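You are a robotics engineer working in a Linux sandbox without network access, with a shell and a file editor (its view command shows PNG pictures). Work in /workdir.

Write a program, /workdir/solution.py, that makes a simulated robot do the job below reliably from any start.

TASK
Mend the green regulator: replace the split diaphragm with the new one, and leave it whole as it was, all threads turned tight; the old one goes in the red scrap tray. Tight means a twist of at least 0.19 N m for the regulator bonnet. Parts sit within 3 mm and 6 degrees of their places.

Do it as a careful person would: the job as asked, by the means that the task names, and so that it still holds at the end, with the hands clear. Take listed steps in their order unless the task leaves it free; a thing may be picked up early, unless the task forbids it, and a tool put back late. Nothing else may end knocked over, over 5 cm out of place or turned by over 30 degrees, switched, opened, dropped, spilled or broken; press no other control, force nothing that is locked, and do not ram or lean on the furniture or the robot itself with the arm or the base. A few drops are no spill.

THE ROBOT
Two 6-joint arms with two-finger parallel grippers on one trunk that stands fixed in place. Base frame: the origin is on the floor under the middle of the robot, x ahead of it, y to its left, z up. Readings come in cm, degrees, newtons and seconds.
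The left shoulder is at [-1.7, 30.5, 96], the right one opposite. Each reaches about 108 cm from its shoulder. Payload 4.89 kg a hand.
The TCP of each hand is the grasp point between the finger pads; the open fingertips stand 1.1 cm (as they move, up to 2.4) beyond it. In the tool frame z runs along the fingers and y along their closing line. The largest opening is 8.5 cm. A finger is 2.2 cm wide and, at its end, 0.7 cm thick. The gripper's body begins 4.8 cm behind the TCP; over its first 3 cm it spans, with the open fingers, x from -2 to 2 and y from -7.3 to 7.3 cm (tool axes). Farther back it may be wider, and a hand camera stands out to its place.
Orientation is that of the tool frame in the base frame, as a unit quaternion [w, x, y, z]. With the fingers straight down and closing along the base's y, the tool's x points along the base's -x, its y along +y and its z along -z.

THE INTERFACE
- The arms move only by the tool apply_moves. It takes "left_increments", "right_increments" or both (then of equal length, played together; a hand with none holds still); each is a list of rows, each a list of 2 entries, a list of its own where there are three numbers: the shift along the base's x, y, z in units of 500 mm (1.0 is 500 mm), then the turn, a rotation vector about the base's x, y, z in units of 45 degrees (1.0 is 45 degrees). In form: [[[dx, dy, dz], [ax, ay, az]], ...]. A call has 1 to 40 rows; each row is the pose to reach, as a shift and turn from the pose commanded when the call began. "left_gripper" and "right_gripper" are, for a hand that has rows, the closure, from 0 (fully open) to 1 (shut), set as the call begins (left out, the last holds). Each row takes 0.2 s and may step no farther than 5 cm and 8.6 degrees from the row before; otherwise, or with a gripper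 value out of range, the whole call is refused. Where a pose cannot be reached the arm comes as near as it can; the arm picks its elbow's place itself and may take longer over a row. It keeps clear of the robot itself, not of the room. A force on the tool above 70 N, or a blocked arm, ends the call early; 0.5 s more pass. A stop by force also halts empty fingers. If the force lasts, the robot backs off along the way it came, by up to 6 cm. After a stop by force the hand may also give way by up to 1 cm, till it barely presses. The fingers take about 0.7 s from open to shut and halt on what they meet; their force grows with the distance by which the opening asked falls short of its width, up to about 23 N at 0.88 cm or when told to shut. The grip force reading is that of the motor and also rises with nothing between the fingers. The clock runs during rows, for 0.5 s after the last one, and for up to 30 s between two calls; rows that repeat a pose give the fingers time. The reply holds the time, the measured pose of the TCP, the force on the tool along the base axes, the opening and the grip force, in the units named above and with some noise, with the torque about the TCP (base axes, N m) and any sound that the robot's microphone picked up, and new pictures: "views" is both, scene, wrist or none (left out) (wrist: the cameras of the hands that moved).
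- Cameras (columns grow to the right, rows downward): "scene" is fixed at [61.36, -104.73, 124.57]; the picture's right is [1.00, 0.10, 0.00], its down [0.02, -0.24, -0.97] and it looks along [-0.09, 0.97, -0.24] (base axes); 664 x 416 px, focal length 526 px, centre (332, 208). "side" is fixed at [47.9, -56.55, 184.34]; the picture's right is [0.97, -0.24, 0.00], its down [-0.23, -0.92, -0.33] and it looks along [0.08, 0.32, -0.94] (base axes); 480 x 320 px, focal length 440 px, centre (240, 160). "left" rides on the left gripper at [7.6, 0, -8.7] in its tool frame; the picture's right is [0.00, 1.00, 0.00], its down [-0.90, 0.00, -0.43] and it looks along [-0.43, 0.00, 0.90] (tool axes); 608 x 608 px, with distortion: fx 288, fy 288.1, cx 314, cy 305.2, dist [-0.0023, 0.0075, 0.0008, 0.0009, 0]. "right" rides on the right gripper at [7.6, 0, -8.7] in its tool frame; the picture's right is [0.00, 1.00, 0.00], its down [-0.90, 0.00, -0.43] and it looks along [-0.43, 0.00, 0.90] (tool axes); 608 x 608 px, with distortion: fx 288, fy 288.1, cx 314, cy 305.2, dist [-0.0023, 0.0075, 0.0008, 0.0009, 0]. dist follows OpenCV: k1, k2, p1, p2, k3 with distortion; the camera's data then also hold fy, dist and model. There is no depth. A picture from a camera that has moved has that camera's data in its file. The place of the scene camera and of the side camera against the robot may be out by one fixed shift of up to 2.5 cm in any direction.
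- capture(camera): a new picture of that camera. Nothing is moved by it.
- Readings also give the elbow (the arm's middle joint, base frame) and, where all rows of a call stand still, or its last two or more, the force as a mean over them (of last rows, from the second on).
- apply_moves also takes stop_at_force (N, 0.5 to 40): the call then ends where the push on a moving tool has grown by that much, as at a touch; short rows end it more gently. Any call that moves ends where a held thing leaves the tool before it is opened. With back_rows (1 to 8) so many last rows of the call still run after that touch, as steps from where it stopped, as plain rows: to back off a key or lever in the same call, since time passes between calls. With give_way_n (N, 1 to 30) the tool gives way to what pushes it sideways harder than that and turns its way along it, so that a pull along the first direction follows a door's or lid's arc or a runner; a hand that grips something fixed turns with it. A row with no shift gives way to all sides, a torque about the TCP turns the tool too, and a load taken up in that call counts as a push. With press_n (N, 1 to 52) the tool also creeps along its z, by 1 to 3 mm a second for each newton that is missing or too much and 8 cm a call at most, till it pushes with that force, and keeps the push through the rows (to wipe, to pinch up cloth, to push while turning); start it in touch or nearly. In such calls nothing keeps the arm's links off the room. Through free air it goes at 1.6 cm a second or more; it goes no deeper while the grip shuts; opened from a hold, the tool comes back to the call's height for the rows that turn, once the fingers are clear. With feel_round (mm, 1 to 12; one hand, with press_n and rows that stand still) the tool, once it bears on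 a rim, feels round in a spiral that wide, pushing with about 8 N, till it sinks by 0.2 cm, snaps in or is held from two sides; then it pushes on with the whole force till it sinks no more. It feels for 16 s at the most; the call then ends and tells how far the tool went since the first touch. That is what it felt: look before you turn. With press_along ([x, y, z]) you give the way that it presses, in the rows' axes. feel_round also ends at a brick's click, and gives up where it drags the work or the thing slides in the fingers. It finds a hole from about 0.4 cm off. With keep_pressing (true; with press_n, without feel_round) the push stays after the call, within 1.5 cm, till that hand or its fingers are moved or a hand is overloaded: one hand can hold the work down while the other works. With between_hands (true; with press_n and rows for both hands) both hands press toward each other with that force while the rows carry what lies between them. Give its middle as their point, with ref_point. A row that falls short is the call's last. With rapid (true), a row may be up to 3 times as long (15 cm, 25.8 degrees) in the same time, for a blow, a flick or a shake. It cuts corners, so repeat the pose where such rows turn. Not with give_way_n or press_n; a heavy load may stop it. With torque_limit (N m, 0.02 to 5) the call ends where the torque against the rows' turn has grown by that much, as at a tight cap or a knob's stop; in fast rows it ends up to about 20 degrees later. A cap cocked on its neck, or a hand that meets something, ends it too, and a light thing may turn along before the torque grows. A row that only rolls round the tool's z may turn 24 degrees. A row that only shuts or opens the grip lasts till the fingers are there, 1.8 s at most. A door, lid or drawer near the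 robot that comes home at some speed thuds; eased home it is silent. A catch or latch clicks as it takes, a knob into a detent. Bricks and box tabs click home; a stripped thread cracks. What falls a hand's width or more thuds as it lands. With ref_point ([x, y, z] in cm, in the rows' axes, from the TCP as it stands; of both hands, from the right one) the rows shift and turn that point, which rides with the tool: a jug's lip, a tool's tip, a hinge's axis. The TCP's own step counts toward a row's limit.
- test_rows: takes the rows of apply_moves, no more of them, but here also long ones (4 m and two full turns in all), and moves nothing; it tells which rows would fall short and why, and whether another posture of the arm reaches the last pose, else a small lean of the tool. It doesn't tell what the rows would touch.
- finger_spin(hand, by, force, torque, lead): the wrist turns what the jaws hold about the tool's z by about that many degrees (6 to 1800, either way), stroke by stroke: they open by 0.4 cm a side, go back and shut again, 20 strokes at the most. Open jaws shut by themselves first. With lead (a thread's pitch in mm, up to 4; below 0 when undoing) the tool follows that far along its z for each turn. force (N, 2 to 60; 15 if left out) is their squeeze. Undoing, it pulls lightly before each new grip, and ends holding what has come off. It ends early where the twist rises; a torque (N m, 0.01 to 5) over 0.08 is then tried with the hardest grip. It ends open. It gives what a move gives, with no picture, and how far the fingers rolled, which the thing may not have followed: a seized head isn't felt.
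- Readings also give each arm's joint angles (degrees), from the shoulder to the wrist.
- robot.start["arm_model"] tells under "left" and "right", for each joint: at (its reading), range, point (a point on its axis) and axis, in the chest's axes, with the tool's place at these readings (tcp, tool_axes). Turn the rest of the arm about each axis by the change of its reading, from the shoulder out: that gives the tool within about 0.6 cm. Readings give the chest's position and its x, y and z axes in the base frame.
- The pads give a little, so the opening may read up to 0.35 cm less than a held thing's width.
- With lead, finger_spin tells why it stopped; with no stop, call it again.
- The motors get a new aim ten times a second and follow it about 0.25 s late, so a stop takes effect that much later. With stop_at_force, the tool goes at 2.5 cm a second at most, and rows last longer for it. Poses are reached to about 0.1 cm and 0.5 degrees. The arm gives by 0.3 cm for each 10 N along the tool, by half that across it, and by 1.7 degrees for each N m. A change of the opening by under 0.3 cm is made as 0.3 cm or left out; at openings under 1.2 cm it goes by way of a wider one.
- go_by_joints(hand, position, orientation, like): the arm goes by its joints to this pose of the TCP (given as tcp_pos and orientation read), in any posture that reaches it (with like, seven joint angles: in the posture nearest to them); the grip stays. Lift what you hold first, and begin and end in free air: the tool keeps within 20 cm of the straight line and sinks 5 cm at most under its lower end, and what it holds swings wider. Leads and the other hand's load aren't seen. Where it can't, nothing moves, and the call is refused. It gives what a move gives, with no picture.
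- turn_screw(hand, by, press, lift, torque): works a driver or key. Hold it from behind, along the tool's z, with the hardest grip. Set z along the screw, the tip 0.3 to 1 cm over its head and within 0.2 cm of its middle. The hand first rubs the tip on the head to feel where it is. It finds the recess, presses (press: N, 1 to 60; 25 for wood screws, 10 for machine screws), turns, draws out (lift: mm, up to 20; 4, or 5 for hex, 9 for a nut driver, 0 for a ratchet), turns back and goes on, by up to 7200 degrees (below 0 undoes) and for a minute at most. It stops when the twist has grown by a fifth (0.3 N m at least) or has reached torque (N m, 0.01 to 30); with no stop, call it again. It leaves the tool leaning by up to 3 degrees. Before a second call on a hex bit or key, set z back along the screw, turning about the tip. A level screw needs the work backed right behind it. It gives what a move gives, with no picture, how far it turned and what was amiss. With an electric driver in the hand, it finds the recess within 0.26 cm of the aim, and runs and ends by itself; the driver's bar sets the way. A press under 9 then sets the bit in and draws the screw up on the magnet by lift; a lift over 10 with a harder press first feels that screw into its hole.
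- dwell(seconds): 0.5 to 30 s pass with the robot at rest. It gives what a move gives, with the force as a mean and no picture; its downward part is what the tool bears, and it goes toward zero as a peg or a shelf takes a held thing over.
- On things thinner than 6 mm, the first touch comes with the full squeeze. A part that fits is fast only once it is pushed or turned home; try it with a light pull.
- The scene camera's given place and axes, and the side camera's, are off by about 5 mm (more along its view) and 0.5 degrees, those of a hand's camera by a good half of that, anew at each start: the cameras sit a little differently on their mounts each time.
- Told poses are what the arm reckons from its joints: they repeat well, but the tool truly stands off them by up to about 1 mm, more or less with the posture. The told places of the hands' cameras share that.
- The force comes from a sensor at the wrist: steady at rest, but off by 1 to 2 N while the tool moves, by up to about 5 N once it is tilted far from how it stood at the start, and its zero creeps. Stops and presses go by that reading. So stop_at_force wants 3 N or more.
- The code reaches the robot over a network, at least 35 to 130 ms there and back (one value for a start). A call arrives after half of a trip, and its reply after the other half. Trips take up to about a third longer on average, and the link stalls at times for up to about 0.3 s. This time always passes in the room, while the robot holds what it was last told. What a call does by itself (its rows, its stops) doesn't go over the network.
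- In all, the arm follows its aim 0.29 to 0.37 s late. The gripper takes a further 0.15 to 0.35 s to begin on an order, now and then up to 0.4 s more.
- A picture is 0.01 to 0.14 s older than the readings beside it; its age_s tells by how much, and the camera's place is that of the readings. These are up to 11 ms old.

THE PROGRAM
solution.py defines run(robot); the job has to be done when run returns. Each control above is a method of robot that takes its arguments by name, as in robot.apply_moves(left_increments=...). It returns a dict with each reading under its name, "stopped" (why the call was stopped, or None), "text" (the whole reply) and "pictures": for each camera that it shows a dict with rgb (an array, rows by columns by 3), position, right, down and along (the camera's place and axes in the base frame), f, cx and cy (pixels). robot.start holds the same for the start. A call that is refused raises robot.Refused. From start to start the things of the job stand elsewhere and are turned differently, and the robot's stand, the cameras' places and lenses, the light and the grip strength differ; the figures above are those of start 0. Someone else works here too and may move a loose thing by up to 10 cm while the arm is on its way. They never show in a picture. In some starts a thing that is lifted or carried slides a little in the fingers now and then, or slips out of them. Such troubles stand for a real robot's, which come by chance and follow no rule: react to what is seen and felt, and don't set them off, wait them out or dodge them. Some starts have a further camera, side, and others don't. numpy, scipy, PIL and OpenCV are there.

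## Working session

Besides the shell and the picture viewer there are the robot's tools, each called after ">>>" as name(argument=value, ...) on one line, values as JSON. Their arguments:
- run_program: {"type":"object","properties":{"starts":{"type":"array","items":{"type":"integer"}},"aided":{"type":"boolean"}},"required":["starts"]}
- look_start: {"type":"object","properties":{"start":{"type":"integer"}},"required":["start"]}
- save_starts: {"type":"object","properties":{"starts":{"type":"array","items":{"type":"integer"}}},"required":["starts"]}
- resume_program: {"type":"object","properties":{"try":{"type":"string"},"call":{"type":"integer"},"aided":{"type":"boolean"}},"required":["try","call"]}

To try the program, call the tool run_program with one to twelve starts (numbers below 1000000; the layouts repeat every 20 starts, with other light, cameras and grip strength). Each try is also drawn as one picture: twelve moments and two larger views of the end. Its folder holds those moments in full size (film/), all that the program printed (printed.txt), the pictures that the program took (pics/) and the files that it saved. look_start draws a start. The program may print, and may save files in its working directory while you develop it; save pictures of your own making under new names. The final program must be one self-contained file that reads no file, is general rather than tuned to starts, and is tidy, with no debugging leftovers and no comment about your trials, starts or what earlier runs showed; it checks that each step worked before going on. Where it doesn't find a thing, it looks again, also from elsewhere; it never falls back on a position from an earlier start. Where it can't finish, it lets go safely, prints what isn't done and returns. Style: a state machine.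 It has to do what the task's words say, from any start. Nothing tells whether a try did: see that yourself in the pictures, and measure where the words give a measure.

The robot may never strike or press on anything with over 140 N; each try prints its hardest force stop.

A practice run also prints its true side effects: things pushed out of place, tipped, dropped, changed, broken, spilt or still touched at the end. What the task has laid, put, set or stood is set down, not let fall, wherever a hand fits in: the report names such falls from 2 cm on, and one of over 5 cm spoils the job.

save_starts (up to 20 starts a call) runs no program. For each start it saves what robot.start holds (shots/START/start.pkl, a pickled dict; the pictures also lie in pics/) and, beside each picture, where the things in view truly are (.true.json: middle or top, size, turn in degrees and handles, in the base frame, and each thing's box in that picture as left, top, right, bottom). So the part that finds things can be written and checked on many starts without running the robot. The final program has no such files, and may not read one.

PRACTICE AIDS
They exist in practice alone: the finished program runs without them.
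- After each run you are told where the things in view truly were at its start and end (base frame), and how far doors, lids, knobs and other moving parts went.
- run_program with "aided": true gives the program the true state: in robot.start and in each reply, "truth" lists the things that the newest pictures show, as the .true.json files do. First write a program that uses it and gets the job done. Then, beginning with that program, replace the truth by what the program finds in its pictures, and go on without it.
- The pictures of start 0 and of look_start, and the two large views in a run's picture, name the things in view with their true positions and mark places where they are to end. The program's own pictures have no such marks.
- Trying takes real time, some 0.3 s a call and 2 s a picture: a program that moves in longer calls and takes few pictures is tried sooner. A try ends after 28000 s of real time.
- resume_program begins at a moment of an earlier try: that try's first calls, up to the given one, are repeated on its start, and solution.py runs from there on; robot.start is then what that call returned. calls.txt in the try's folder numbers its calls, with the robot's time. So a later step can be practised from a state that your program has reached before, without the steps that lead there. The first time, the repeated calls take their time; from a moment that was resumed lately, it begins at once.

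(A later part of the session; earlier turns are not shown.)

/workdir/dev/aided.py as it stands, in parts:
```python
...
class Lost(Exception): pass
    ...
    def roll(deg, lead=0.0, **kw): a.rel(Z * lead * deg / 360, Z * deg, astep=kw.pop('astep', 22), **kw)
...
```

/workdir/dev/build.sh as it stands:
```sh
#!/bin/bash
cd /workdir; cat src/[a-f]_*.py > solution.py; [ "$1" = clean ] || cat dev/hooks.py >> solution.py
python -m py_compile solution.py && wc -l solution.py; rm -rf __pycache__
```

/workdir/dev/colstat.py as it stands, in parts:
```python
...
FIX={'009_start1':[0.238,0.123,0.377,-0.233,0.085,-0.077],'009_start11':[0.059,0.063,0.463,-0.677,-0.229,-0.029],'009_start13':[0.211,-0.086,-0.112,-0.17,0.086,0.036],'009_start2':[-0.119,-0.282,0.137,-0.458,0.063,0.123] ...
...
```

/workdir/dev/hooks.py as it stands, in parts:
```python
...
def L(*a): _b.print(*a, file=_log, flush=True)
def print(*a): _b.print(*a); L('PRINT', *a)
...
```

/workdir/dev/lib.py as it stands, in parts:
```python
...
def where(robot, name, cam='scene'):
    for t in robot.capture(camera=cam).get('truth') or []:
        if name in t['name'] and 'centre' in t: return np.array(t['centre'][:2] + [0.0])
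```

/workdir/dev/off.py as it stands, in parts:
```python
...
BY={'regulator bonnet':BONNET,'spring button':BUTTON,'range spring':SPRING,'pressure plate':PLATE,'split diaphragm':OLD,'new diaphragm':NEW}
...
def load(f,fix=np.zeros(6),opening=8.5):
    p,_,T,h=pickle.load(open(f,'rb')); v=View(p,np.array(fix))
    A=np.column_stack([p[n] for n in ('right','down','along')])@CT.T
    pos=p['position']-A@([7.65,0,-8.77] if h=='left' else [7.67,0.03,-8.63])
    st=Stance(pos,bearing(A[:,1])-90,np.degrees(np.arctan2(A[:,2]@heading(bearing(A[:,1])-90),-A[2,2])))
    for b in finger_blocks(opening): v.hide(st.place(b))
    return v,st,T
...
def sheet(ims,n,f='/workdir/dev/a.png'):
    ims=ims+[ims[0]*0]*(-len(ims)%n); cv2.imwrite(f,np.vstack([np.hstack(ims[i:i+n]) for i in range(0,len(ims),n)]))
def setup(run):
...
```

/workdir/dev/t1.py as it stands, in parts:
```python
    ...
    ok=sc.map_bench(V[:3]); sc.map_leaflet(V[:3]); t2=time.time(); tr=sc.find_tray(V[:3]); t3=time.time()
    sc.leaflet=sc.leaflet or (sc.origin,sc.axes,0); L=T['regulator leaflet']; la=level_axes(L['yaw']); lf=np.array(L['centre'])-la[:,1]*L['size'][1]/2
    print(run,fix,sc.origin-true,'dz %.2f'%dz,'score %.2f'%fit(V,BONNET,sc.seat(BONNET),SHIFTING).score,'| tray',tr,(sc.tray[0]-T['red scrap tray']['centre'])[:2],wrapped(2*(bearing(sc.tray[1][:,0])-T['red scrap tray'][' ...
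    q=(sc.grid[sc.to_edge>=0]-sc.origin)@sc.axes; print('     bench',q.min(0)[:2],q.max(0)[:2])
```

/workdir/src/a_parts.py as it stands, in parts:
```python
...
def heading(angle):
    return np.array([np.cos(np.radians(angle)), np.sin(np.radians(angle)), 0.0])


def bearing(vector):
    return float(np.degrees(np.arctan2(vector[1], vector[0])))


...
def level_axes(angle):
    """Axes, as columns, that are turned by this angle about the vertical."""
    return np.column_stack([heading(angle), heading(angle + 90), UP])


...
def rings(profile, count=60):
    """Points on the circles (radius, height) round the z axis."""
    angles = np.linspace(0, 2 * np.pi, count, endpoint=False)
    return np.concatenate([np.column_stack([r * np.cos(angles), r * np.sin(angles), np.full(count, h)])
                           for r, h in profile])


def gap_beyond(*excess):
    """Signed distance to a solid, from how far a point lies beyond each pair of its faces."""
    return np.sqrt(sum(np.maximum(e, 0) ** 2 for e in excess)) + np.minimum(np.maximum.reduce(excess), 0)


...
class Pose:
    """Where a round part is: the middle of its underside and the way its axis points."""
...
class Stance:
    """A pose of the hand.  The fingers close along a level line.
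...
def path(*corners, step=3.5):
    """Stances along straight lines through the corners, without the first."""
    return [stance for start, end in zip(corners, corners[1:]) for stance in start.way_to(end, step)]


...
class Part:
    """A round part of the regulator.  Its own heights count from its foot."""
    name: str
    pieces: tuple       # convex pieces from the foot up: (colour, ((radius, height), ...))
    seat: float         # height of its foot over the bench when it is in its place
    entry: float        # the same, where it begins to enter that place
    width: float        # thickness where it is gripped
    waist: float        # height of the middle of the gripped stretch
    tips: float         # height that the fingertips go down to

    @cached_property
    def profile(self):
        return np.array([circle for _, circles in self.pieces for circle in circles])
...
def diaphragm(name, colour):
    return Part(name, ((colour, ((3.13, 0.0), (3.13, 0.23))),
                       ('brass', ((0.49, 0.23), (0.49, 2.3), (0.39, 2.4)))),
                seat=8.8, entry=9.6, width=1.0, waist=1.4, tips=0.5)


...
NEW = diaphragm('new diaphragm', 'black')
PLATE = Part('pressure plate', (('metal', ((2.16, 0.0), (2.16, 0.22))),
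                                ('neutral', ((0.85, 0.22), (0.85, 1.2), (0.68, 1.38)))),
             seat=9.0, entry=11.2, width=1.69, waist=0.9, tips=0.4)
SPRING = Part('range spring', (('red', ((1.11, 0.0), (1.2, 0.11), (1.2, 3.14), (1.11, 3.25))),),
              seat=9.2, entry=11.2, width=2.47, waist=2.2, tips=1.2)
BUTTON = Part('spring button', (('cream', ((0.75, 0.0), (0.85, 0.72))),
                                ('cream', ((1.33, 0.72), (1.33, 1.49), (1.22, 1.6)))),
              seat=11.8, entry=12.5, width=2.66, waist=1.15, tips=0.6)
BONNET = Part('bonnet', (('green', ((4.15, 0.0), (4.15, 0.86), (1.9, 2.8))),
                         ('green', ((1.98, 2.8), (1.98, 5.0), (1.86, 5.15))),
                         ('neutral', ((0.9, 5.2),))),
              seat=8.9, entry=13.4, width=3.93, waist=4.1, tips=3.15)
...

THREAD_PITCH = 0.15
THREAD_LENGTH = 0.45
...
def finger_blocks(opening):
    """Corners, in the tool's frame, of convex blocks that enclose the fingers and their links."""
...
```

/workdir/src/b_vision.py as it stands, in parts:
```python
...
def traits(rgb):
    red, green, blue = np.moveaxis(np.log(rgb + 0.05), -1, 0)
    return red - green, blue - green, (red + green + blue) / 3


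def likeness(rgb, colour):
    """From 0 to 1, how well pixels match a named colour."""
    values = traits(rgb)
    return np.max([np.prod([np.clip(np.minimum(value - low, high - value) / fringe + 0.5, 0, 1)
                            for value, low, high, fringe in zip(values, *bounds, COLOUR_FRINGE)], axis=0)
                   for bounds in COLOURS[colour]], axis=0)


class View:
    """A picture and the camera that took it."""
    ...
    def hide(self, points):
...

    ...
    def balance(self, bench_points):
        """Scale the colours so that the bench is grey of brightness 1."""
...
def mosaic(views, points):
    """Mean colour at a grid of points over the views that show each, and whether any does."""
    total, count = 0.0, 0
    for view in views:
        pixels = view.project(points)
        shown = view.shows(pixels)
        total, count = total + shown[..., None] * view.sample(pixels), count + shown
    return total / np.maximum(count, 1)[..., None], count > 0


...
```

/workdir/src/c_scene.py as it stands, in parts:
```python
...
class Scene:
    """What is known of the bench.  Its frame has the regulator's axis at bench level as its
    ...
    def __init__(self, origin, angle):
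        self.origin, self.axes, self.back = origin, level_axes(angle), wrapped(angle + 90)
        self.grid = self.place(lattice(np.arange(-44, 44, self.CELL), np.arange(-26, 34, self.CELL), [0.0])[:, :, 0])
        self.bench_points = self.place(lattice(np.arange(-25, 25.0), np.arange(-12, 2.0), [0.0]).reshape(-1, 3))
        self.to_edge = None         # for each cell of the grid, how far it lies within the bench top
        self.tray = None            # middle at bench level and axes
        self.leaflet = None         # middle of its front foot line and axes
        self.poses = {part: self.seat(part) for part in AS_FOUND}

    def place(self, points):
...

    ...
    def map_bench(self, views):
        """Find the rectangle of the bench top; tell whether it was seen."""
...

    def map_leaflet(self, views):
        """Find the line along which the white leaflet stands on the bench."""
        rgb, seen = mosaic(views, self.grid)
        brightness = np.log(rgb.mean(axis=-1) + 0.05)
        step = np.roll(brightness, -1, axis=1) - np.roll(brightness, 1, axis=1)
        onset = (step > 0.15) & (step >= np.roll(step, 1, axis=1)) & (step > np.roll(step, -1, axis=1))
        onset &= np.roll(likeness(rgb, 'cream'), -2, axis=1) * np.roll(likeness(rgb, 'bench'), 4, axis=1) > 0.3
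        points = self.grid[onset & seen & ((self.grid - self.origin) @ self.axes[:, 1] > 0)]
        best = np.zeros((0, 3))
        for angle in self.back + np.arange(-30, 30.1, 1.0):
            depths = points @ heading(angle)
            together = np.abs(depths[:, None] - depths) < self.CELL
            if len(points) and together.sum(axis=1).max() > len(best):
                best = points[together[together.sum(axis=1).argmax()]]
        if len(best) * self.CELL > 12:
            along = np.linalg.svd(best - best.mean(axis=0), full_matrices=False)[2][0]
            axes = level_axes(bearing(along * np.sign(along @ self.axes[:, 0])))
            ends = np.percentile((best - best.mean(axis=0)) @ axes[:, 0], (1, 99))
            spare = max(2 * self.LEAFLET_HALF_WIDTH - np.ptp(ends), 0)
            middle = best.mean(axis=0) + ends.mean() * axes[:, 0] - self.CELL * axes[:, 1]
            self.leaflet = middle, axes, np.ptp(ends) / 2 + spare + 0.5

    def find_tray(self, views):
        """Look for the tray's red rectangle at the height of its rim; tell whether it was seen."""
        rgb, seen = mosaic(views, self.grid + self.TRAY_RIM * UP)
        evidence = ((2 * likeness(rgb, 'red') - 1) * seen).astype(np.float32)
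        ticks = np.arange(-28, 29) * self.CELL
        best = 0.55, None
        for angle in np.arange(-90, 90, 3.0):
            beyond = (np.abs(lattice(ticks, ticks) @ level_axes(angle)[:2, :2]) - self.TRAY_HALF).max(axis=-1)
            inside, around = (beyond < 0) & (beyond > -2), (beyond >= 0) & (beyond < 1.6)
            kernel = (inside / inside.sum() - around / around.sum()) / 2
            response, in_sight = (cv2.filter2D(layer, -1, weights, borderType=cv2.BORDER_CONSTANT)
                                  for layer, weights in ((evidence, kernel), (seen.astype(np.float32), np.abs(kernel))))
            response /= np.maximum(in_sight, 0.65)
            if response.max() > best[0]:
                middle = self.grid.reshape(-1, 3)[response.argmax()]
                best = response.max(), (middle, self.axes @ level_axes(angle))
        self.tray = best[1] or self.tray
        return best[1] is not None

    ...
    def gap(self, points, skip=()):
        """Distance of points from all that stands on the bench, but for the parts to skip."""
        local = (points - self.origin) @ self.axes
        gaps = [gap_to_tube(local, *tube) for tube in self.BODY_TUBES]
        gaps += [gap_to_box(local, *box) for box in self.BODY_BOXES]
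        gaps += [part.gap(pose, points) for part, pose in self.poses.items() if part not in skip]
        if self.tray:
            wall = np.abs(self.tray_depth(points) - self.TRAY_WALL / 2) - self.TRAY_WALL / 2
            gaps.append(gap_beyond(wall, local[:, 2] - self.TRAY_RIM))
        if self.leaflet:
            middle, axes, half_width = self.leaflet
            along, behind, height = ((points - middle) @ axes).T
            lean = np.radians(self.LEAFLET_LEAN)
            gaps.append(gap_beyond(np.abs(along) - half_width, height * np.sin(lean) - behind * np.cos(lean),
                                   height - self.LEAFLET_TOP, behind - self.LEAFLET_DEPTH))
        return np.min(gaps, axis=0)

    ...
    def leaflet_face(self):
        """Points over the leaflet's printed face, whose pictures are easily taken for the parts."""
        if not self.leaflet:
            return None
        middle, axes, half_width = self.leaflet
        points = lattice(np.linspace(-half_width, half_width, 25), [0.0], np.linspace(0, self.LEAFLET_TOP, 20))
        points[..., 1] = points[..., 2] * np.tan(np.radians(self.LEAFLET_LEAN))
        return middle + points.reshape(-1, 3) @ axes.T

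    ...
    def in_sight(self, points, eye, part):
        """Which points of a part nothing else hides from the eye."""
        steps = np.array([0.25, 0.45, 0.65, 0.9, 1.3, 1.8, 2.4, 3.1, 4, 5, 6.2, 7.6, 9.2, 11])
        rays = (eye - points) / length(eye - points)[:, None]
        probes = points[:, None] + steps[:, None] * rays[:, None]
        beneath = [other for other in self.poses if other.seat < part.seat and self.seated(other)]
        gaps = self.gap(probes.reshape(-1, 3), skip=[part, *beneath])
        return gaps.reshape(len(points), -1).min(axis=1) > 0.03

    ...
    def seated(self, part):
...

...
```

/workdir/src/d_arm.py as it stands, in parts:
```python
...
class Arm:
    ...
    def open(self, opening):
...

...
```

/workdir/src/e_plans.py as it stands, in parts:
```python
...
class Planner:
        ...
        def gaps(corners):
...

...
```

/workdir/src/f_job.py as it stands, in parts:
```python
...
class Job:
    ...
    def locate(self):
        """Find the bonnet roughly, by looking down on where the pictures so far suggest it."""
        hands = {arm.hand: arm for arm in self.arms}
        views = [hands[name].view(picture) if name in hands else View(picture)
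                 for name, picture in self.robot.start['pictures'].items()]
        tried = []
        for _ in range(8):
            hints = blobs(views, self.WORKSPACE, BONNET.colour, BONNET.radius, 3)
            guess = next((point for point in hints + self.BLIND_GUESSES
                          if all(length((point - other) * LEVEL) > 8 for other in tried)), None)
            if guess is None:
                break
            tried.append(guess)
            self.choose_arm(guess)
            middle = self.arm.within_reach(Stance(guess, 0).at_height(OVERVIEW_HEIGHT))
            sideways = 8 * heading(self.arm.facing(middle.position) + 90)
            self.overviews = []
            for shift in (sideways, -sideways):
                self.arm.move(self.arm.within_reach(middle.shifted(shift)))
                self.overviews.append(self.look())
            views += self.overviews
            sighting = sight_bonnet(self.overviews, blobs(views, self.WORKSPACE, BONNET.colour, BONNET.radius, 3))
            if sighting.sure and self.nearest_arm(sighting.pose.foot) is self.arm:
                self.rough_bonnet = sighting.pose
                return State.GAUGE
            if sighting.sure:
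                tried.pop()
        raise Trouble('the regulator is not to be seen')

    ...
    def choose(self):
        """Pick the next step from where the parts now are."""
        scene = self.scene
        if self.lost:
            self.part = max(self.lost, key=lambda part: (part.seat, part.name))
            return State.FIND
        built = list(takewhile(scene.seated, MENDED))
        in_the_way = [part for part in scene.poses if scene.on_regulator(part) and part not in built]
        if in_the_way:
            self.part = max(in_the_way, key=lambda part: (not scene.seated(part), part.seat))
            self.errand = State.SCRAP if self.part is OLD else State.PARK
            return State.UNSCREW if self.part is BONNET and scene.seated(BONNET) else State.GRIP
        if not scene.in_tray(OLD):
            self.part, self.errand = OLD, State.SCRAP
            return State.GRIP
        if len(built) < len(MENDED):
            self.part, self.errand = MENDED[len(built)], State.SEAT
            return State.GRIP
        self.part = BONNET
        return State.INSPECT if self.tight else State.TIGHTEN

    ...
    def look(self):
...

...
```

View /workdir/dev/a.png

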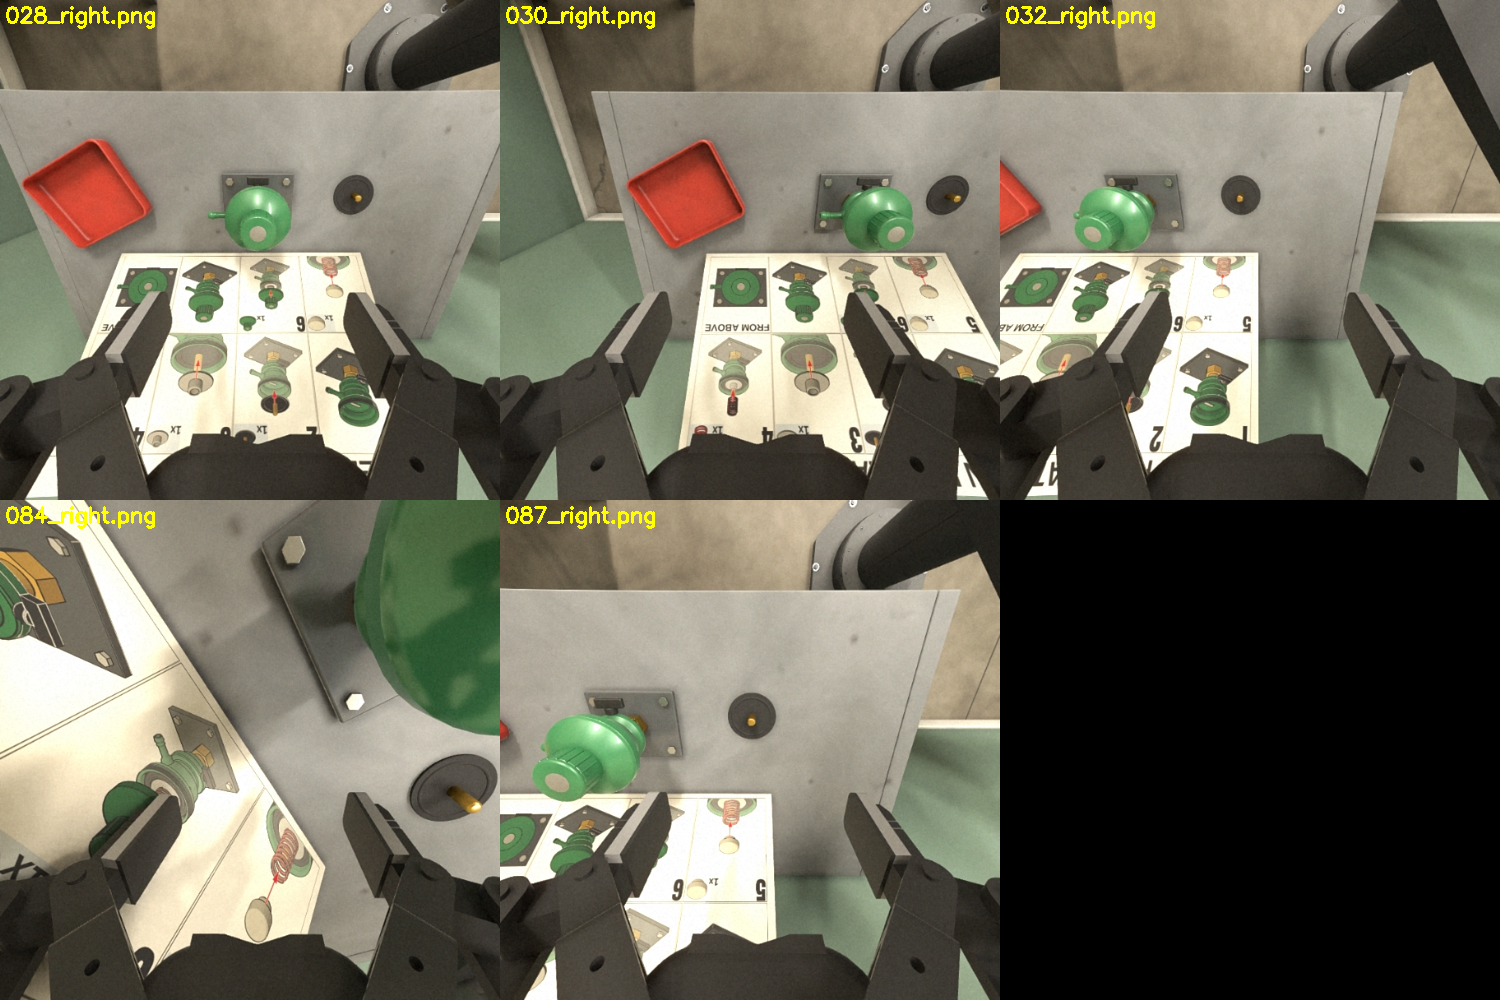

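```bash
cd /workdir && cat >> dev/off.py <<'E'

NAMES={p.name:p for p in BY.values()}
class Run:
    def __init__(s,name):
        s.dir='/workdir/runs/'+name; s.L=pickle.load(open(s.dir+'/looks.pkl','rb'))
        s.files=[f for f in sorted(glob.glob(s.dir+'/pics/*.png')) if not os.path.basename(f).startswith('000_')]
        s.files.sort(key=lambda f:int(os.path.basename(f).split('_')[0]))
        s.mount=s.L[-1]['mount']
    def view(s,n,scene=None,mount=None):
        l=s.L[n-1]; p=dict(l['picture']); p['rgb']=cv2.imread(s.files[n-1])[:,:,::-1].copy()
        v=View(p,s.mount if mount is None else mount); st=Stance(*l['stance'])
        for b in finger_blocks(l['width']): v.hide(st.place(b))
        if scene: v.balance(scene.bench_points)
        return v
    def stance(s,n): return Stance(*s.L[n-1]['stance'])
    def scene(s,n=None):
        k=next(i for i,l in enumerate(s.L) if l['scene'])+1; d=s.L[(n or k)-1]['scene']
        sc=Scene(d['origin'],d['back']-90); s.survey=[s.view(k+i,sc) for i in range(3)]; sc.map_bench(s.survey)
        if n: sc.tray,sc.leaflet=d['tray'],d['leaflet']; sc.poses={NAMES[a]:Pose(*b) for a,b in d['poses'].items()}
        return sc
E
cd dev; cat > t10.py <<'E'
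from off import *
ims=[]
for name in sys.argv[1:]:
    r=Run(name); sc=r.scene(); rgb,seen=mosaic(r.survey,sc.grid)
    row=[np.uint8(np.clip(rgb*128,0,255))[:,:,::-1]]+[cv2.cvtColor(np.uint8(255*likeness(rgb,c)*seen),cv2.COLOR_GRAY2BGR) for c in ('bench','cream')]
    ims+=[cv2.resize(np.transpose(a,(1,0,2))[::-1],None,fx=2,fy=2,interpolation=0) for a in row]
    for j in range(76,100,2): print(round(j*.4-26,1),rgb[125,j],np.array(traits(rgb[125,j]))) if name==sys.argv[1] else 0
sheet(ims,3)
E
python t10.py 012_start16 012_start5 012_start3
```

```text
4.4 [0.66 0.78 0.67] [-0.16 -0.14 -0.28]
5.2 [0.68 0.79 0.69] [-0.13 -0.12 -0.26]
6.0 [0.71 0.79 0.7 ] [-0.11 -0.12 -0.25]
6.8 [0.72 0.8  0.7 ] [-0.1  -0.13 -0.24]
7.6 [0.7  0.79 0.68] [-0.11 -0.13 -0.26]
8.4 [0.68 0.75 0.65] [-0.1  -0.14 -0.3 ]
9.2 [0.81 0.79 0.71] [ 0.03 -0.09 -0.2 ]
10.0 [1.36 1.32 1.22] [ 0.03 -0.08  0.3 ]
10.8 [1.56 1.58 1.51] [-0.01 -0.04  0.47]
11.6 [1.57 1.61 1.63] [-0.03  0.01  0.5 ]
12.4 [1.11 1.11 1.13] [-0.01  0.01  0.15]
13.2 [0.81 0.8  0.76] [ 0.01 -0.05 -0.17]
```

View /workdir/dev/a.png

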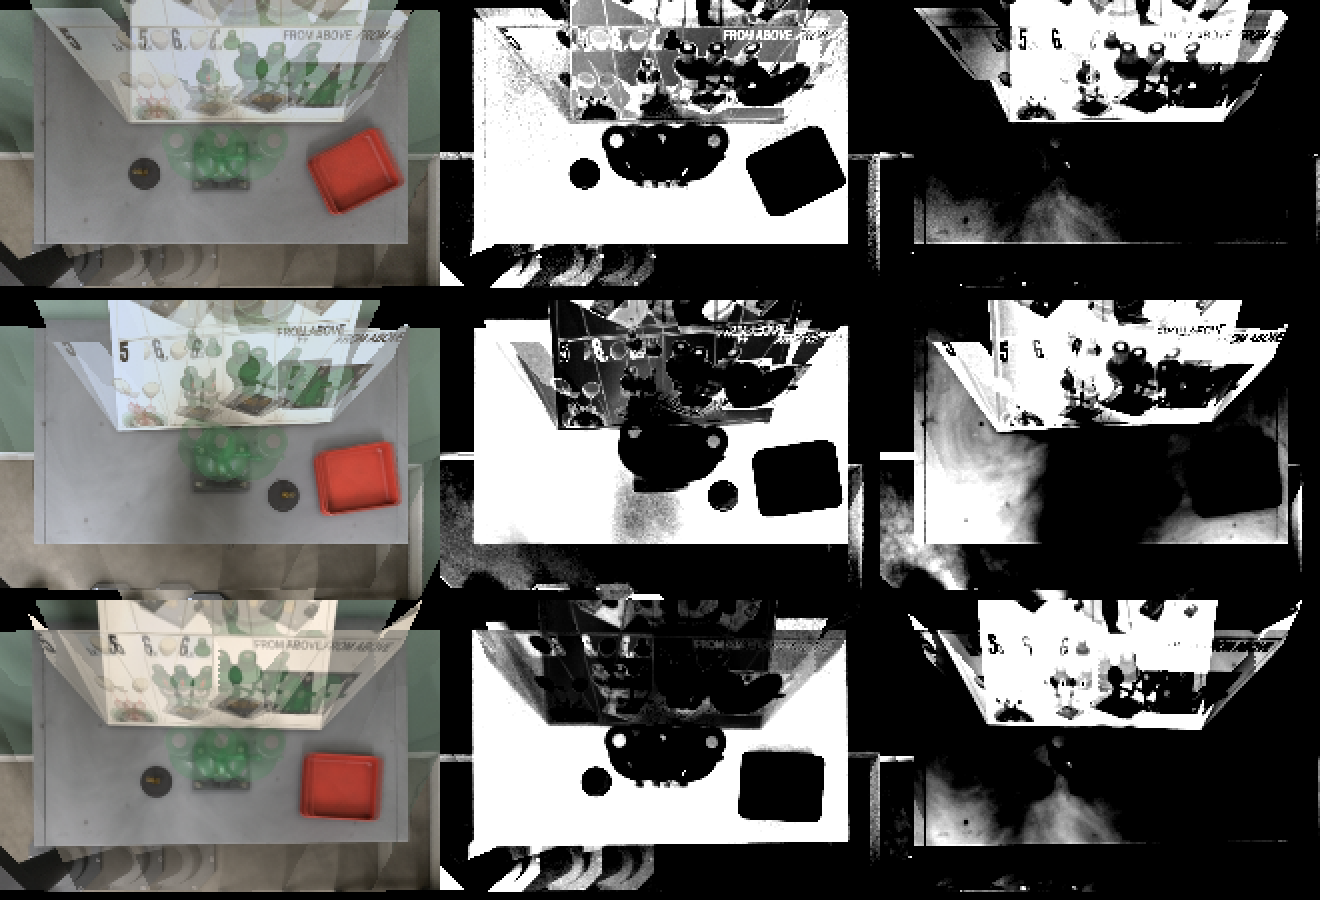

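```bash
cd /workdir && python - <<'E'
p='/workdir/src/c_scene.py'; s=open(p).read()
old=s[s.index("    def map_leaflet"):s.index("    def find_tray")]
new='''    def map_leaflet(self, views):
        """Find the white leaflet's foot: the foremost long line behind the regulator at which it gets brighter."""
        rgb, seen = mosaic(views, self.grid)
        brightness = np.log(rgb.mean(axis=-1) + 0.05)
        step = np.roll(brightness, -1, axis=1) - np.roll(brightness, 1, axis=1)
        onset = (step > 0.12) & (step >= np.roll(step, 1, axis=1)) & (step > np.roll(step, -1, axis=1))
        onset &= np.roll(seen, 1, axis=1) & (np.roll(brightness, -2, axis=1) > 0.1)
        points = self.grid[onset & ((self.grid - self.origin) @ self.axes[:, 1] > 0)]
        line, best = None, -np.inf
        for angle in self.back + np.arange(-30, 30.1, 1.0):
            depths = (points - self.origin) @ heading(angle)
            together = np.abs(depths[:, None] - depths) < self.CELL
            spans = np.minimum(together.sum(axis=1) * self.CELL, 2 * self.LEAFLET_HALF_WIDTH)
            merits = np.where(spans > 20, spans - 3 * depths, -np.inf)
            if merits.max(initial=-np.inf) > best:
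                line, best = points[together[merits.argmax()]], merits.max()
        if line is not None:
            along = np.linalg.svd(line - line.mean(axis=0), full_matrices=False)[2][0]
            axes = level_axes(bearing(along * np.sign(along @ self.axes[:, 0])))
            ends = np.percentile((line - line.mean(axis=0)) @ axes[:, 0], (1, 99))
            spare = max(2 * self.LEAFLET_HALF_WIDTH - np.ptp(ends), 0)
            middle = line.mean(axis=0) + ends.mean() * axes[:, 0] - self.CELL * axes[:, 1]
            self.leaflet = middle, axes, np.ptp(ends) / 2 + spare + 0.5

'''
s=s.replace(old,new)
s=s.replace("        self.leaflet = None         # middle of its front foot line and axes\n",
"        # The middle of the leaflet's foot, its axes and half its width; till it is seen, as near as it can be.\n        self.leaflet = self.place((0, 4.5, 0)), self.axes, 40.0\n")
s=s.replace('''        if self.leaflet:
            middle, axes, half_width = self.leaflet
            along, behind, height = ((points - middle) @ axes).T
            lean = np.radians(self.LEAFLET_LEAN)
            gaps.append(gap_beyond(np.abs(along) - half_width, height * np.sin(lean) - behind * np.cos(lean),
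                                   height - self.LEAFLET_TOP, behind - self.LEAFLET_DEPTH))
''','''        middle, axes, half_width = self.leaflet
        along, behind, height = ((points - middle) @ axes).T
        lean = np.radians(self.LEAFLET_LEAN)
        gaps.append(gap_beyond(np.abs(along) - half_width, height * np.sin(lean) - behind * np.cos(lean),
                               height - self.LEAFLET_TOP, behind - self.LEAFLET_DEPTH))
''')
s=s.replace('''        if not self.leaflet:
            return None
''','')
s=s.replace("other.seat < part.seat and self.seated(other)","other.layer < part.layer and self.seated(other)")
open(p,'w').write(s)

p='/workdir/src/a_parts.py'; s=open(p).read()
s=s.replace("    name: str\n","    name: str\n    layer: int          # its place in the stack, from below\n")
s=s.replace("Part(name, ((colour, ((3.13, 0.0), (3.13, 0.23))),\n                       ('brass'","Part(name, 0, ((colour, ((3.13, 0.0), (3.13, 0.23))),\n                          ('brass'")
s=s.replace("Part('pressure plate', (('metal', ((2.16, 0.0), (2.16, 0.22))),\n                                ('neutral'","Part('pressure plate', 1, (('metal', ((2.16, 0.0), (2.16, 0.22))),\n                                   ('neutral'")
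s=s.replace("Part('range spring', (","Part('range spring', 2, (")
s=s.replace("Part('spring button', (('cream', ((0.75, 0.0), (0.85, 0.72))),\n                                ('cream'","Part('spring button', 3, (('cream', ((0.75, 0.0), (0.85, 0.72))),\n                                   ('cream'")
s=s.replace("Part('bonnet', (('green', ((4.15, 0.0), (4.15, 0.86), (1.9, 2.8))),\n                         ('green', ((1.98, 2.8), (1.98, 5.0), (1.86, 5.15))),\n                         ('neutral'","Part('bonnet', 4, (('green', ((4.15, 0.0), (4.15, 0.86), (1.9, 2.8))),\n                            ('green', ((1.98, 2.8), (1.98, 5.0), (1.86, 5.15))),\n                            ('neutral'")
s=s.replace("waist=1.15, tips=0.6","waist=1.15, tips=0.7")
s=s.replace('''THREAD_PITCH = 0.15''','''# Spans the whole regulator above its stand, from the point of the bench under its axis.
REGULATOR_HULL = rings([(3.2, 3), (4.3, BONNET.seat), (4.3, BONNET.seat + 1), (2.1, BONNET.seat + BONNET.height)])

THREAD_PITCH = 0.15''')
open(p,'w').write(s)

p='/workdir/src/b_vision.py'; s=open(p).read()
s=s.replace('''    for view in views:
        view.hide(origin + rings([(3.2, 6), (4.2, BONNET.seat), (4.2, BONNET.seat + 1), (2, BONNET.seat + BONNET.height)]))
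''','''    for view in views:
        view.hide(origin + REGULATOR_HULL)
''')
open(p,'w').write(s)

p='/workdir/src/f_job.py'; s=open(p).read()
s=s.replace("(not scene.seated(part), part.seat))","(not scene.seated(part), part.layer))").replace("(part.seat, part.name)","(part.layer, part.name)")
s=s.replace('''            views.append(self.look())
            if len(views) >= 3 and''','''            views.append(self.look())
            views[-1].hide(scene.origin + REGULATOR_HULL)
            if len(views) >= 3 and''')
open(p,'w').write(s)
E
dev/build.sh; cd dev; cat > t11.py <<'E'
from off import *
def rep(name,sc,V,T):
    for v in V: v.hide(sc.origin+REGULATOR_HULL)
    sc.map_bench(V); sc.find_tray(V); sc.map_leaflet(V); m,ax,w=sc.leaflet; t=T['regulator leaflet']; A=level_axes(t['yaw'])
    q=(sc.grid[sc.to_edge>=0]-sc.origin)@sc.axes; tr=T['red scrap tray']
    print(name,'leaflet',((m-t['centre'])@A)[:2],round(bearing(ax[:,0])-t['yaw'],1),round(w,1),'bench',q.min(0)[:2],q.max(0)[:2],'tray',(sc.tray[0]-tr['centre'])[:2],round((bearing(sc.tray[1][:,0])-tr['yaw']+90)%180-90))
if len(sys.argv)<2:
  for run in FIX:
    sc,fix,V,T,true,dz=setup(run); rep(run,sc,V[:3],T)
for d in sorted(glob.glob('/workdir/runs/%s*/looks.pkl'%(sys.argv[1] if sys.argv[1:] else ''))):
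    r=Run(d.split('/')[-2]); sc=r.scene(); rep(d.split('/')[-2],sc,r.survey,r.L[8]['truth'])
E
python t11.py
```

```text
1635 solution.py
009_start1 leaflet [-0.65 -9.82] 0.2 22.0 bench [-37.2 -15.2] [37.6 17.6] tray [-0.56  0.25] 0
009_start11 leaflet [ 0.25 -9.8 ] -0.1 22.5 bench [-37.2 -15.2] [37.2 23.6] tray [-0.34  0.32] -1
009_start13 leaflet [-0.16 -9.83] -0.0 22.5 bench [-37.2 -15.2] [37.2 23.2] tray [-0.11  0.07] -1
009_start2 leaflet [ 0.2  -9.83] -0.2 22.3 bench [-37.2 -15.2] [37.2 22. ] tray [-0.37  0.41] -1
009_start4 leaflet [ 0.03 -9.9 ] 0.1 22.5 bench [-37.2 -15.2] [37.2 30.4] tray [ 0.04 -0.04] -1
009_start8 leaflet [-0.06 -9.9 ] 0.0 22.5 bench [-37.2 -15.2] [37.2  8.8] tray [-0.15  0.06] -2
010_start12 leaflet [ 0.11 -9.77] -0.1 22.3 bench [-37.2 -15.2] [37.2 16.8] tray [-0.13  0.11] 0
011_start3 leaflet [-0.05 -9.81] -0.1 22.3 bench [-37.6 -15.2] [37.2 14.8] tray [-0.38  0.27] 1
012_start16 leaflet [ 0.42 -9.86] 0.1 22.1 bench [-37.2 -15.2] [37.2 33.6] tray [-0.34  0.14] 1
012_start3 leaflet [-0.11 -9.85] -0.2 22.5 bench [-37.6 -15.6] [37.2 14.8] tray [-0.43  0.34] 0
012_start5 leaflet [ 0.59 -9.73] 0.6 22.1 bench [-37.6 -15.2] [37.2 19.6] tray [-0.81  0.55] 0
```

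>>> run_program(starts=[3,5,16], aided=true)

```text
start 3: the program ran to its end; ended at 596 s after 338 calls; force stops 0; side effects: none; picture: runs/013_start3/film.png
truly, at the start (base frame, cm): new diaphragm middle [56.2, -10.5, 91.2], turned -23.0 degrees; regulator bonnet middle [67.0, -17.8, 101.5], turned -45.0 degrees; red scrap tray top [80.1, -37.0, 90.4], turned -49.0 degrees
truly, at the end (base frame, cm): new diaphragm middle [67.0, -17.8, 100.0], turned -23.0 degrees; regulator bonnet middle [67.0, -17.8, 101.5], turned -30.0 degrees; split diaphragm middle [80.0, -36.9, 91.6], turned -45.0 degrees; red scrap tray top [80.1, -37.0, 90.4], turned -49.0 degrees
The pressure plate slipped out of the fingers.
Done: the regulator is whole on its new diaphragm, its bonnet tight, the old diaphragm in the tray.
pics 61 calls 338 cpu 11 extra {('FIND', 'pressure '): 1}

start 5: the program ran to its end; ended at 559 s after 315 calls; force stops 0; side effects: none; picture: runs/013_start5/film.png
truly, at the start (base frame, cm): new diaphragm middle [79.1, 19.1, 91.2], turned -128.0 degrees; regulator bonnet middle [74.1, 31.7, 101.5], turned -45.0 degrees; red scrap tray top [90.5, 11.6, 90.4], turned -36.0 degrees
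truly, at the end (base frame, cm): new diaphragm middle [74.1, 31.7, 100.0], turned -128.0 degrees; regulator bonnet middle [74.1, 31.7, 101.5], turned -25.0 degrees; split diaphragm middle [89.4, 12.1, 91.6], turned -45.0 degrees; red scrap tray top [90.5, 11.6, 90.4], turned -36.0 degrees
Done: the regulator is whole on its new diaphragm, its bonnet tight, the old diaphragm in the tray.
pics 58 calls 315 cpu 11 extra {('FIND', 'bonnet'): 1}

start 16: the program ran to its end; ended at 556 s after 313 calls; force stops 0; side effects: none; picture: runs/013_start16/film.png
truly, at the start (base frame, cm): new diaphragm middle [55.5, -7.9, 91.2], turned 110.0 degrees; regulator bonnet middle [67.0, -17.8, 101.5], turned -45.0 degrees; red scrap tray top [84.3, -36.7, 90.4], turned -19.0 degrees
truly, at the end (base frame, cm): new diaphragm middle [67.0, -17.9, 100.0], turned 110.0 degrees; regulator bonnet middle [67.0, -17.8, 101.5], turned -29.0 degrees; split diaphragm middle [84.3, -36.9, 91.6], turned -45.0 degrees; red scrap tray top [84.3, -36.7, 90.4], turned -19.0 degrees
Done: the regulator is whole on its new diaphragm, its bonnet tight, the old diaphragm in the tray.
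pics 54 calls 313 cpu 9 extra {}
```

```bash
cd /workdir && grep -B8 -A26 "slipped" runs/013_start3/log.txt | cut -c1-150; echo ......; awk '/== tighten/{f=1} f' runs/013_start3/log.txt | cut -c1-140 | tail -42
```

```text
   pic 34 call 187 [57.27 -2.14 96.24] 44 0
     fit pressure plate [57.27 -2.09 89.94] tilt 0 score 0.88 vis 1.00 err [-0.03  0.01 -0.06]
     mv 188 t 338.8 n 8 {'stop_at': 4} [57.28, -2.09, 92.75] F [-0.4, 0.9, 0.4] Tz 0.0 w 3.28 j7 -18.3 
   pic 35 call 189 [57.28 -2.09 92.75] 44 0
     fit pressure plate [57.25 -2.12 89.94] tilt 0 score 0.88 vis 0.76 err [-0.05 -0.02 -0.06]
     mv 190 t 340.6 n 3 {'right_g': 1.0} [57.28, -2.09, 92.75] F [-0.4, 0.5, 0.6] Tz 0.0 w 1.67 j7 -18.3 
== lift pressure plate call 190
     mv 191 t 341.9 n 4 {'stop_at': 8} [57.26, -2.14, 94.69] F [-0.1, 0.3, 0.7] Tz -0.04 w 0.0 j7 -18.3 STOP  the held thing left the tool; the comman
PRINT The pressure plate slipped out of the fingers.
== choose pressure plate call 191
== find pressure plate call 191
     mv 192 t 343.7 n 5  [57.26, -2.12, 111.94] F [-0.2, 0.7, 0.3] Tz -0.03 w 0.0 j7 -18.3 
     mv 193 t 346.0 n 3 {'right_g': 0.0} [57.27, -2.12, 111.94] F [0.0, 0.8, 0.3] Tz -0.03 w 8.51 j7 -18.3 
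     mv 194 t 347.2 n 2  [57.27, -2.12, 111.94] F [0.0, 0.5, 0.2] Tz -0.03 w 8.51 j7 -18.3 
   pic 36 call 195 [ 57.27  -2.12 111.94] 44 0
     best_fit pressure plate [57.13 -2.02 89.94] tilt 0 score 0.92 vis 1.00 err [-0.07  0.08 -0.06]
     best_fit pressure plate [57.08 -2.06 89.97] tilt 152 score 0.96 vis 1.00 err [-0.12  0.04 -0.03]
     mv 196 t 348.9 n 1  [57.27, -2.12, 111.94] F [0.3, 0.8, 0.3] Tz -0.03 w 8.51 j7 -18.3 
     mv 197 t 351.7 n 10  [57.12, -1.98, 99.34] F [-0.2, 0.9, 0.1] Tz -0.01 w 8.51 j7 22.2 
   pic 37 call 198 [57.12 -1.98 99.34] 4 0
     mv 199 t 352.7 n 1  [57.13, -2.01, 99.36] F [-0.2, 0.5, 0.7] Tz 0.0 w 8.51 j7 22.2 
     mv 200 t 354.9 n 7  [57.13, -2.02, 97.36] F [0.0, 1.1, -0.2] Tz 0.01 w 8.51 j7 -17.8 
   pic 38 call 201 [57.13 -2.02 97.36] 44 0
     mv 202 t 355.9 n 1  [57.12, -2.02, 97.38] F [0.2, 1.4, -0.1] Tz 0.0 w 8.51 j7 -17.8 
     mv 203 t 357.2 n 3  [57.13, -2.02, 97.38] F [-0.1, 0.1, 0.2] Tz 0.0 w 8.51 j7 -27.8 
   pic 39 call 204 [57.13 -2.02 97.38] 54 0
     best_fit pressure plate [57.15 -2.04 89.94] tilt 0 score 0.88 vis 1.00 err [-0.05  0.06 -0.06]
     best_fit pressure plate [57.15 -2.05 90.19] tilt 179 score 0.95 vis 1.00 err [-0.05  0.05  0.19]
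   found [57.15 -2.04 89.94] [0. 0. 1.] 0
== choose pressure plate call 204
== grip pressure plate call 204
     grasp (array([57.15, -2.04, 92.75]), 44, 0, 3.3)
     mv 205 t 359.9 n 2  [57.11, -2.03, 102.78] F [-0.3, 0.9, -0.3] Tz -0.02 w 8.51 j7 -27.8 
     mv 206 t 361.8 n 3 {'right_g': 0.61} [57.11, -2.02, 102.78] F [0.3, 0.5, 0.2] Tz -0.02 w 3.28 j7 -27.8 
     mv 207 t 363.2 n 3  [57.11, -2.02, 102.78] F [0.5, 1.0, -0.3] Tz -0.01 w 3.28 j7 -17.9 
......
     mv 305 t 507.0 n 3 {'right_g': 1.0} [66.92, -17.83, 104.51] F [-4.1, -3.1, 0.6] Tz 0.01 w 3.96 j7 -150.0 
     mv 306 t 512.5 n 24 {'press_n': 4, 'torque_': 0.12} [67.09, -17.84, 104.42] F [3.0, -4.0, 3.9] Tz 0.05 w 3.96 j7 17.1 
     mv 307 t 517.1 n 19 {'press_n': 4, 'torque_': 0.12} [66.94, -17.9, 104.38] F [2.4, -5.5, 1.9] Tz 0.02 w 3.96 j7 149.7 
     mv 308 t 518.9 n 3 {'right_g': 0.33} [66.84, -17.67, 104.28] F [0.1, -0.8, -0.1] Tz 0.0 w 5.72 j7 149.8 
== tighten bonnet call 308
     mv 309 t 524.4 n 24  [66.85, -17.67, 104.3] F [-1.0, -0.1, -0.2] Tz 0.0 w 5.72 j7 -17.1 
     mv 310 t 529.0 n 19  [66.89, -17.61, 104.3] F [-0.6, -0.5, -0.3] Tz -0.02 w 5.72 j7 -149.8 
     mv 311 t 529.9 n 1  [66.97, -17.7, 104.3] F [-0.2, -0.9, 0.0] Tz -0.01 w 5.72 j7 -149.8 
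     mv 312 t 530.8 n 1  [66.95, -17.79, 104.28] F [-0.4, -0.9, 0.4] Tz -0.02 w 5.72 j7 -149.9 
     mv 313 t 533.3 n 3 {'right_g': 1.0} [66.94, -17.83, 104.29] F [-1.0, -3.5, 0.2] Tz -0.01 w 3.96 j7 -149.9 
     mv 314 t 539.2 n 24 {'press_n': 4, 'torque_': 0.12} [67.04, -17.83, 104.21] F [2.4, -2.6, 4.2] Tz 0.03 w 3.96 j7 17.5 
     mv 315 t 543.8 n 19 {'press_n': 4, 'torque_': 0.12} [66.96, -17.86, 104.16] F [2.3, -2.7, 3.6] Tz 0.03 w 3.96 j7 150.0 
     mv 316 t 545.5 n 3 {'right_g': 0.33} [66.86, -17.75, 103.97] F [-0.3, -0.1, 0.1] Tz -0.02 w 5.72 j7 150.1 
== tighten bonnet call 316
     mv 317 t 551.1 n 24  [66.9, -17.73, 104.11] F [-1.0, 0.1, 0.3] Tz -0.02 w 5.72 j7 -17.4 
     mv 318 t 555.6 n 19  [66.85, -17.61, 104.2] F [0.7, -0.9, -0.1] Tz 0.0 w 5.72 j7 -150.1 
     mv 319 t 556.6 n 1  [66.97, -17.77, 104.18] F [0.4, -1.0, -0.3] Tz -0.02 w 5.72 j7 -150.2 
     mv 320 t 558.5 n 3 {'right_g': 1.0} [66.96, -17.82, 104.21] F [-0.4, -2.8, 0.3] Tz -0.01 w 3.96 j7 -150.2 
     mv 321 t 564.1 n 24 {'press_n': 4, 'torque_': 0.12} [67.03, -17.84, 104.13] F [2.3, -3.5, 3.4] Tz 0.02 w 3.96 j7 17.3 
     mv 322 t 568.4 n 19 {'press_n': 4, 'torque_': 0.12} [67.11, -17.7, 104.06] F [0.5, 0.3, -0.1] Tz -0.16 w 3.87 j7 137.6 STOP  the torque
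     mv 323 t 569.4 n 1  [67.12, -17.7, 104.06] F [0.8, -0.6, -1.0] Tz 0.21 w 3.87 j7 138.8 
     mv 324 t 570.3 n 1  [67.12, -17.71, 104.06] F [0.4, -1.1, 0.2] Tz 0.23 w 3.87 j7 141.5 
     mv 325 t 571.3 n 1  [67.13, -17.71, 104.06] F [2.8, -0.9, 0.1] Tz 0.29 w 3.87 j7 144.0 
     mv 326 t 573.0 n 3 {'right_g': 0.33} [67.02, -17.7, 104.07] F [-0.1, -0.8, -0.1] Tz 0.01 w 5.72 j7 144.5 
     mv 327 t 574.6 n 4  [66.99, -17.71, 110.07] F [-0.5, -0.9, 0.1] Tz -0.02 w 5.72 j7 144.5 
== choose bonnet call 327
== inspect bonnet call 327
     mv 328 t 575.6 n 1  [66.99, -17.71, 110.06] F [-0.5, -1.0, -0.1] Tz -0.02 w 5.72 j7 144.5 
     mv 329 t 577.5 n 3 {'right_g': 0.0} [66.99, -17.71, 110.07] F [-0.3, -0.7, 0.4] Tz -0.01 w 8.51 j7 144.5 
     mv 330 t 582.3 n 20  [66.88, -17.79, 109.04] F [-0.5, -0.6, 1.0] Tz 0.0 w 8.51 j7 15.1 
      truth regulator bonnet [67.0, -17.8, 101.5] tilt 0 [98.9, 104.1]
   pic 59 call 331 [ 66.88 -17.79 109.04] -5 0
     mv 332 t 583.3 n 1  [66.88, -17.79, 109.05] F [-0.4, -0.8, 1.0] Tz 0.01 w 8.51 j7 15.1 
     mv 333 t 587.3 n 16  [66.92, -17.8, 109.09] F [-0.2, -0.2, 0.4] Tz -0.01 w 8.51 j7 -84.8 
   pic 60 call 334 [ 66.92 -17.8  109.09] 95 0
     fit bonnet [ 66.95 -17.8   98.83] tilt 0 score 0.91 vis 1.00 err [-0.05 -0.   -0.07]
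     mv 335 t 588.4 n 1  [66.92, -17.8, 109.1] F [-0.1, -0.2, 0.4] Tz -0.01 w 8.51 j7 -84.7 
     mv 336 t 591.1 n 10  [79.83, -36.93, 105.03] F [-0.1, -0.4, 0.3] Tz -0.01 w 8.51 j7 -51.3 
   pic 61 call 337 [ 79.83 -36.93 105.03] 45 0
PRINT Done: the regulator is whole on its new diaphragm, its bonnet tight, the old diaphragm in the tray.
== retire bonnet call 337
     mv 338 t 595.8 n 19  [34.86, -40.01, 128.01] F [-0.9, -0.1, 0.0] Tz -0.02 w 8.51 j7 -24.0 
```

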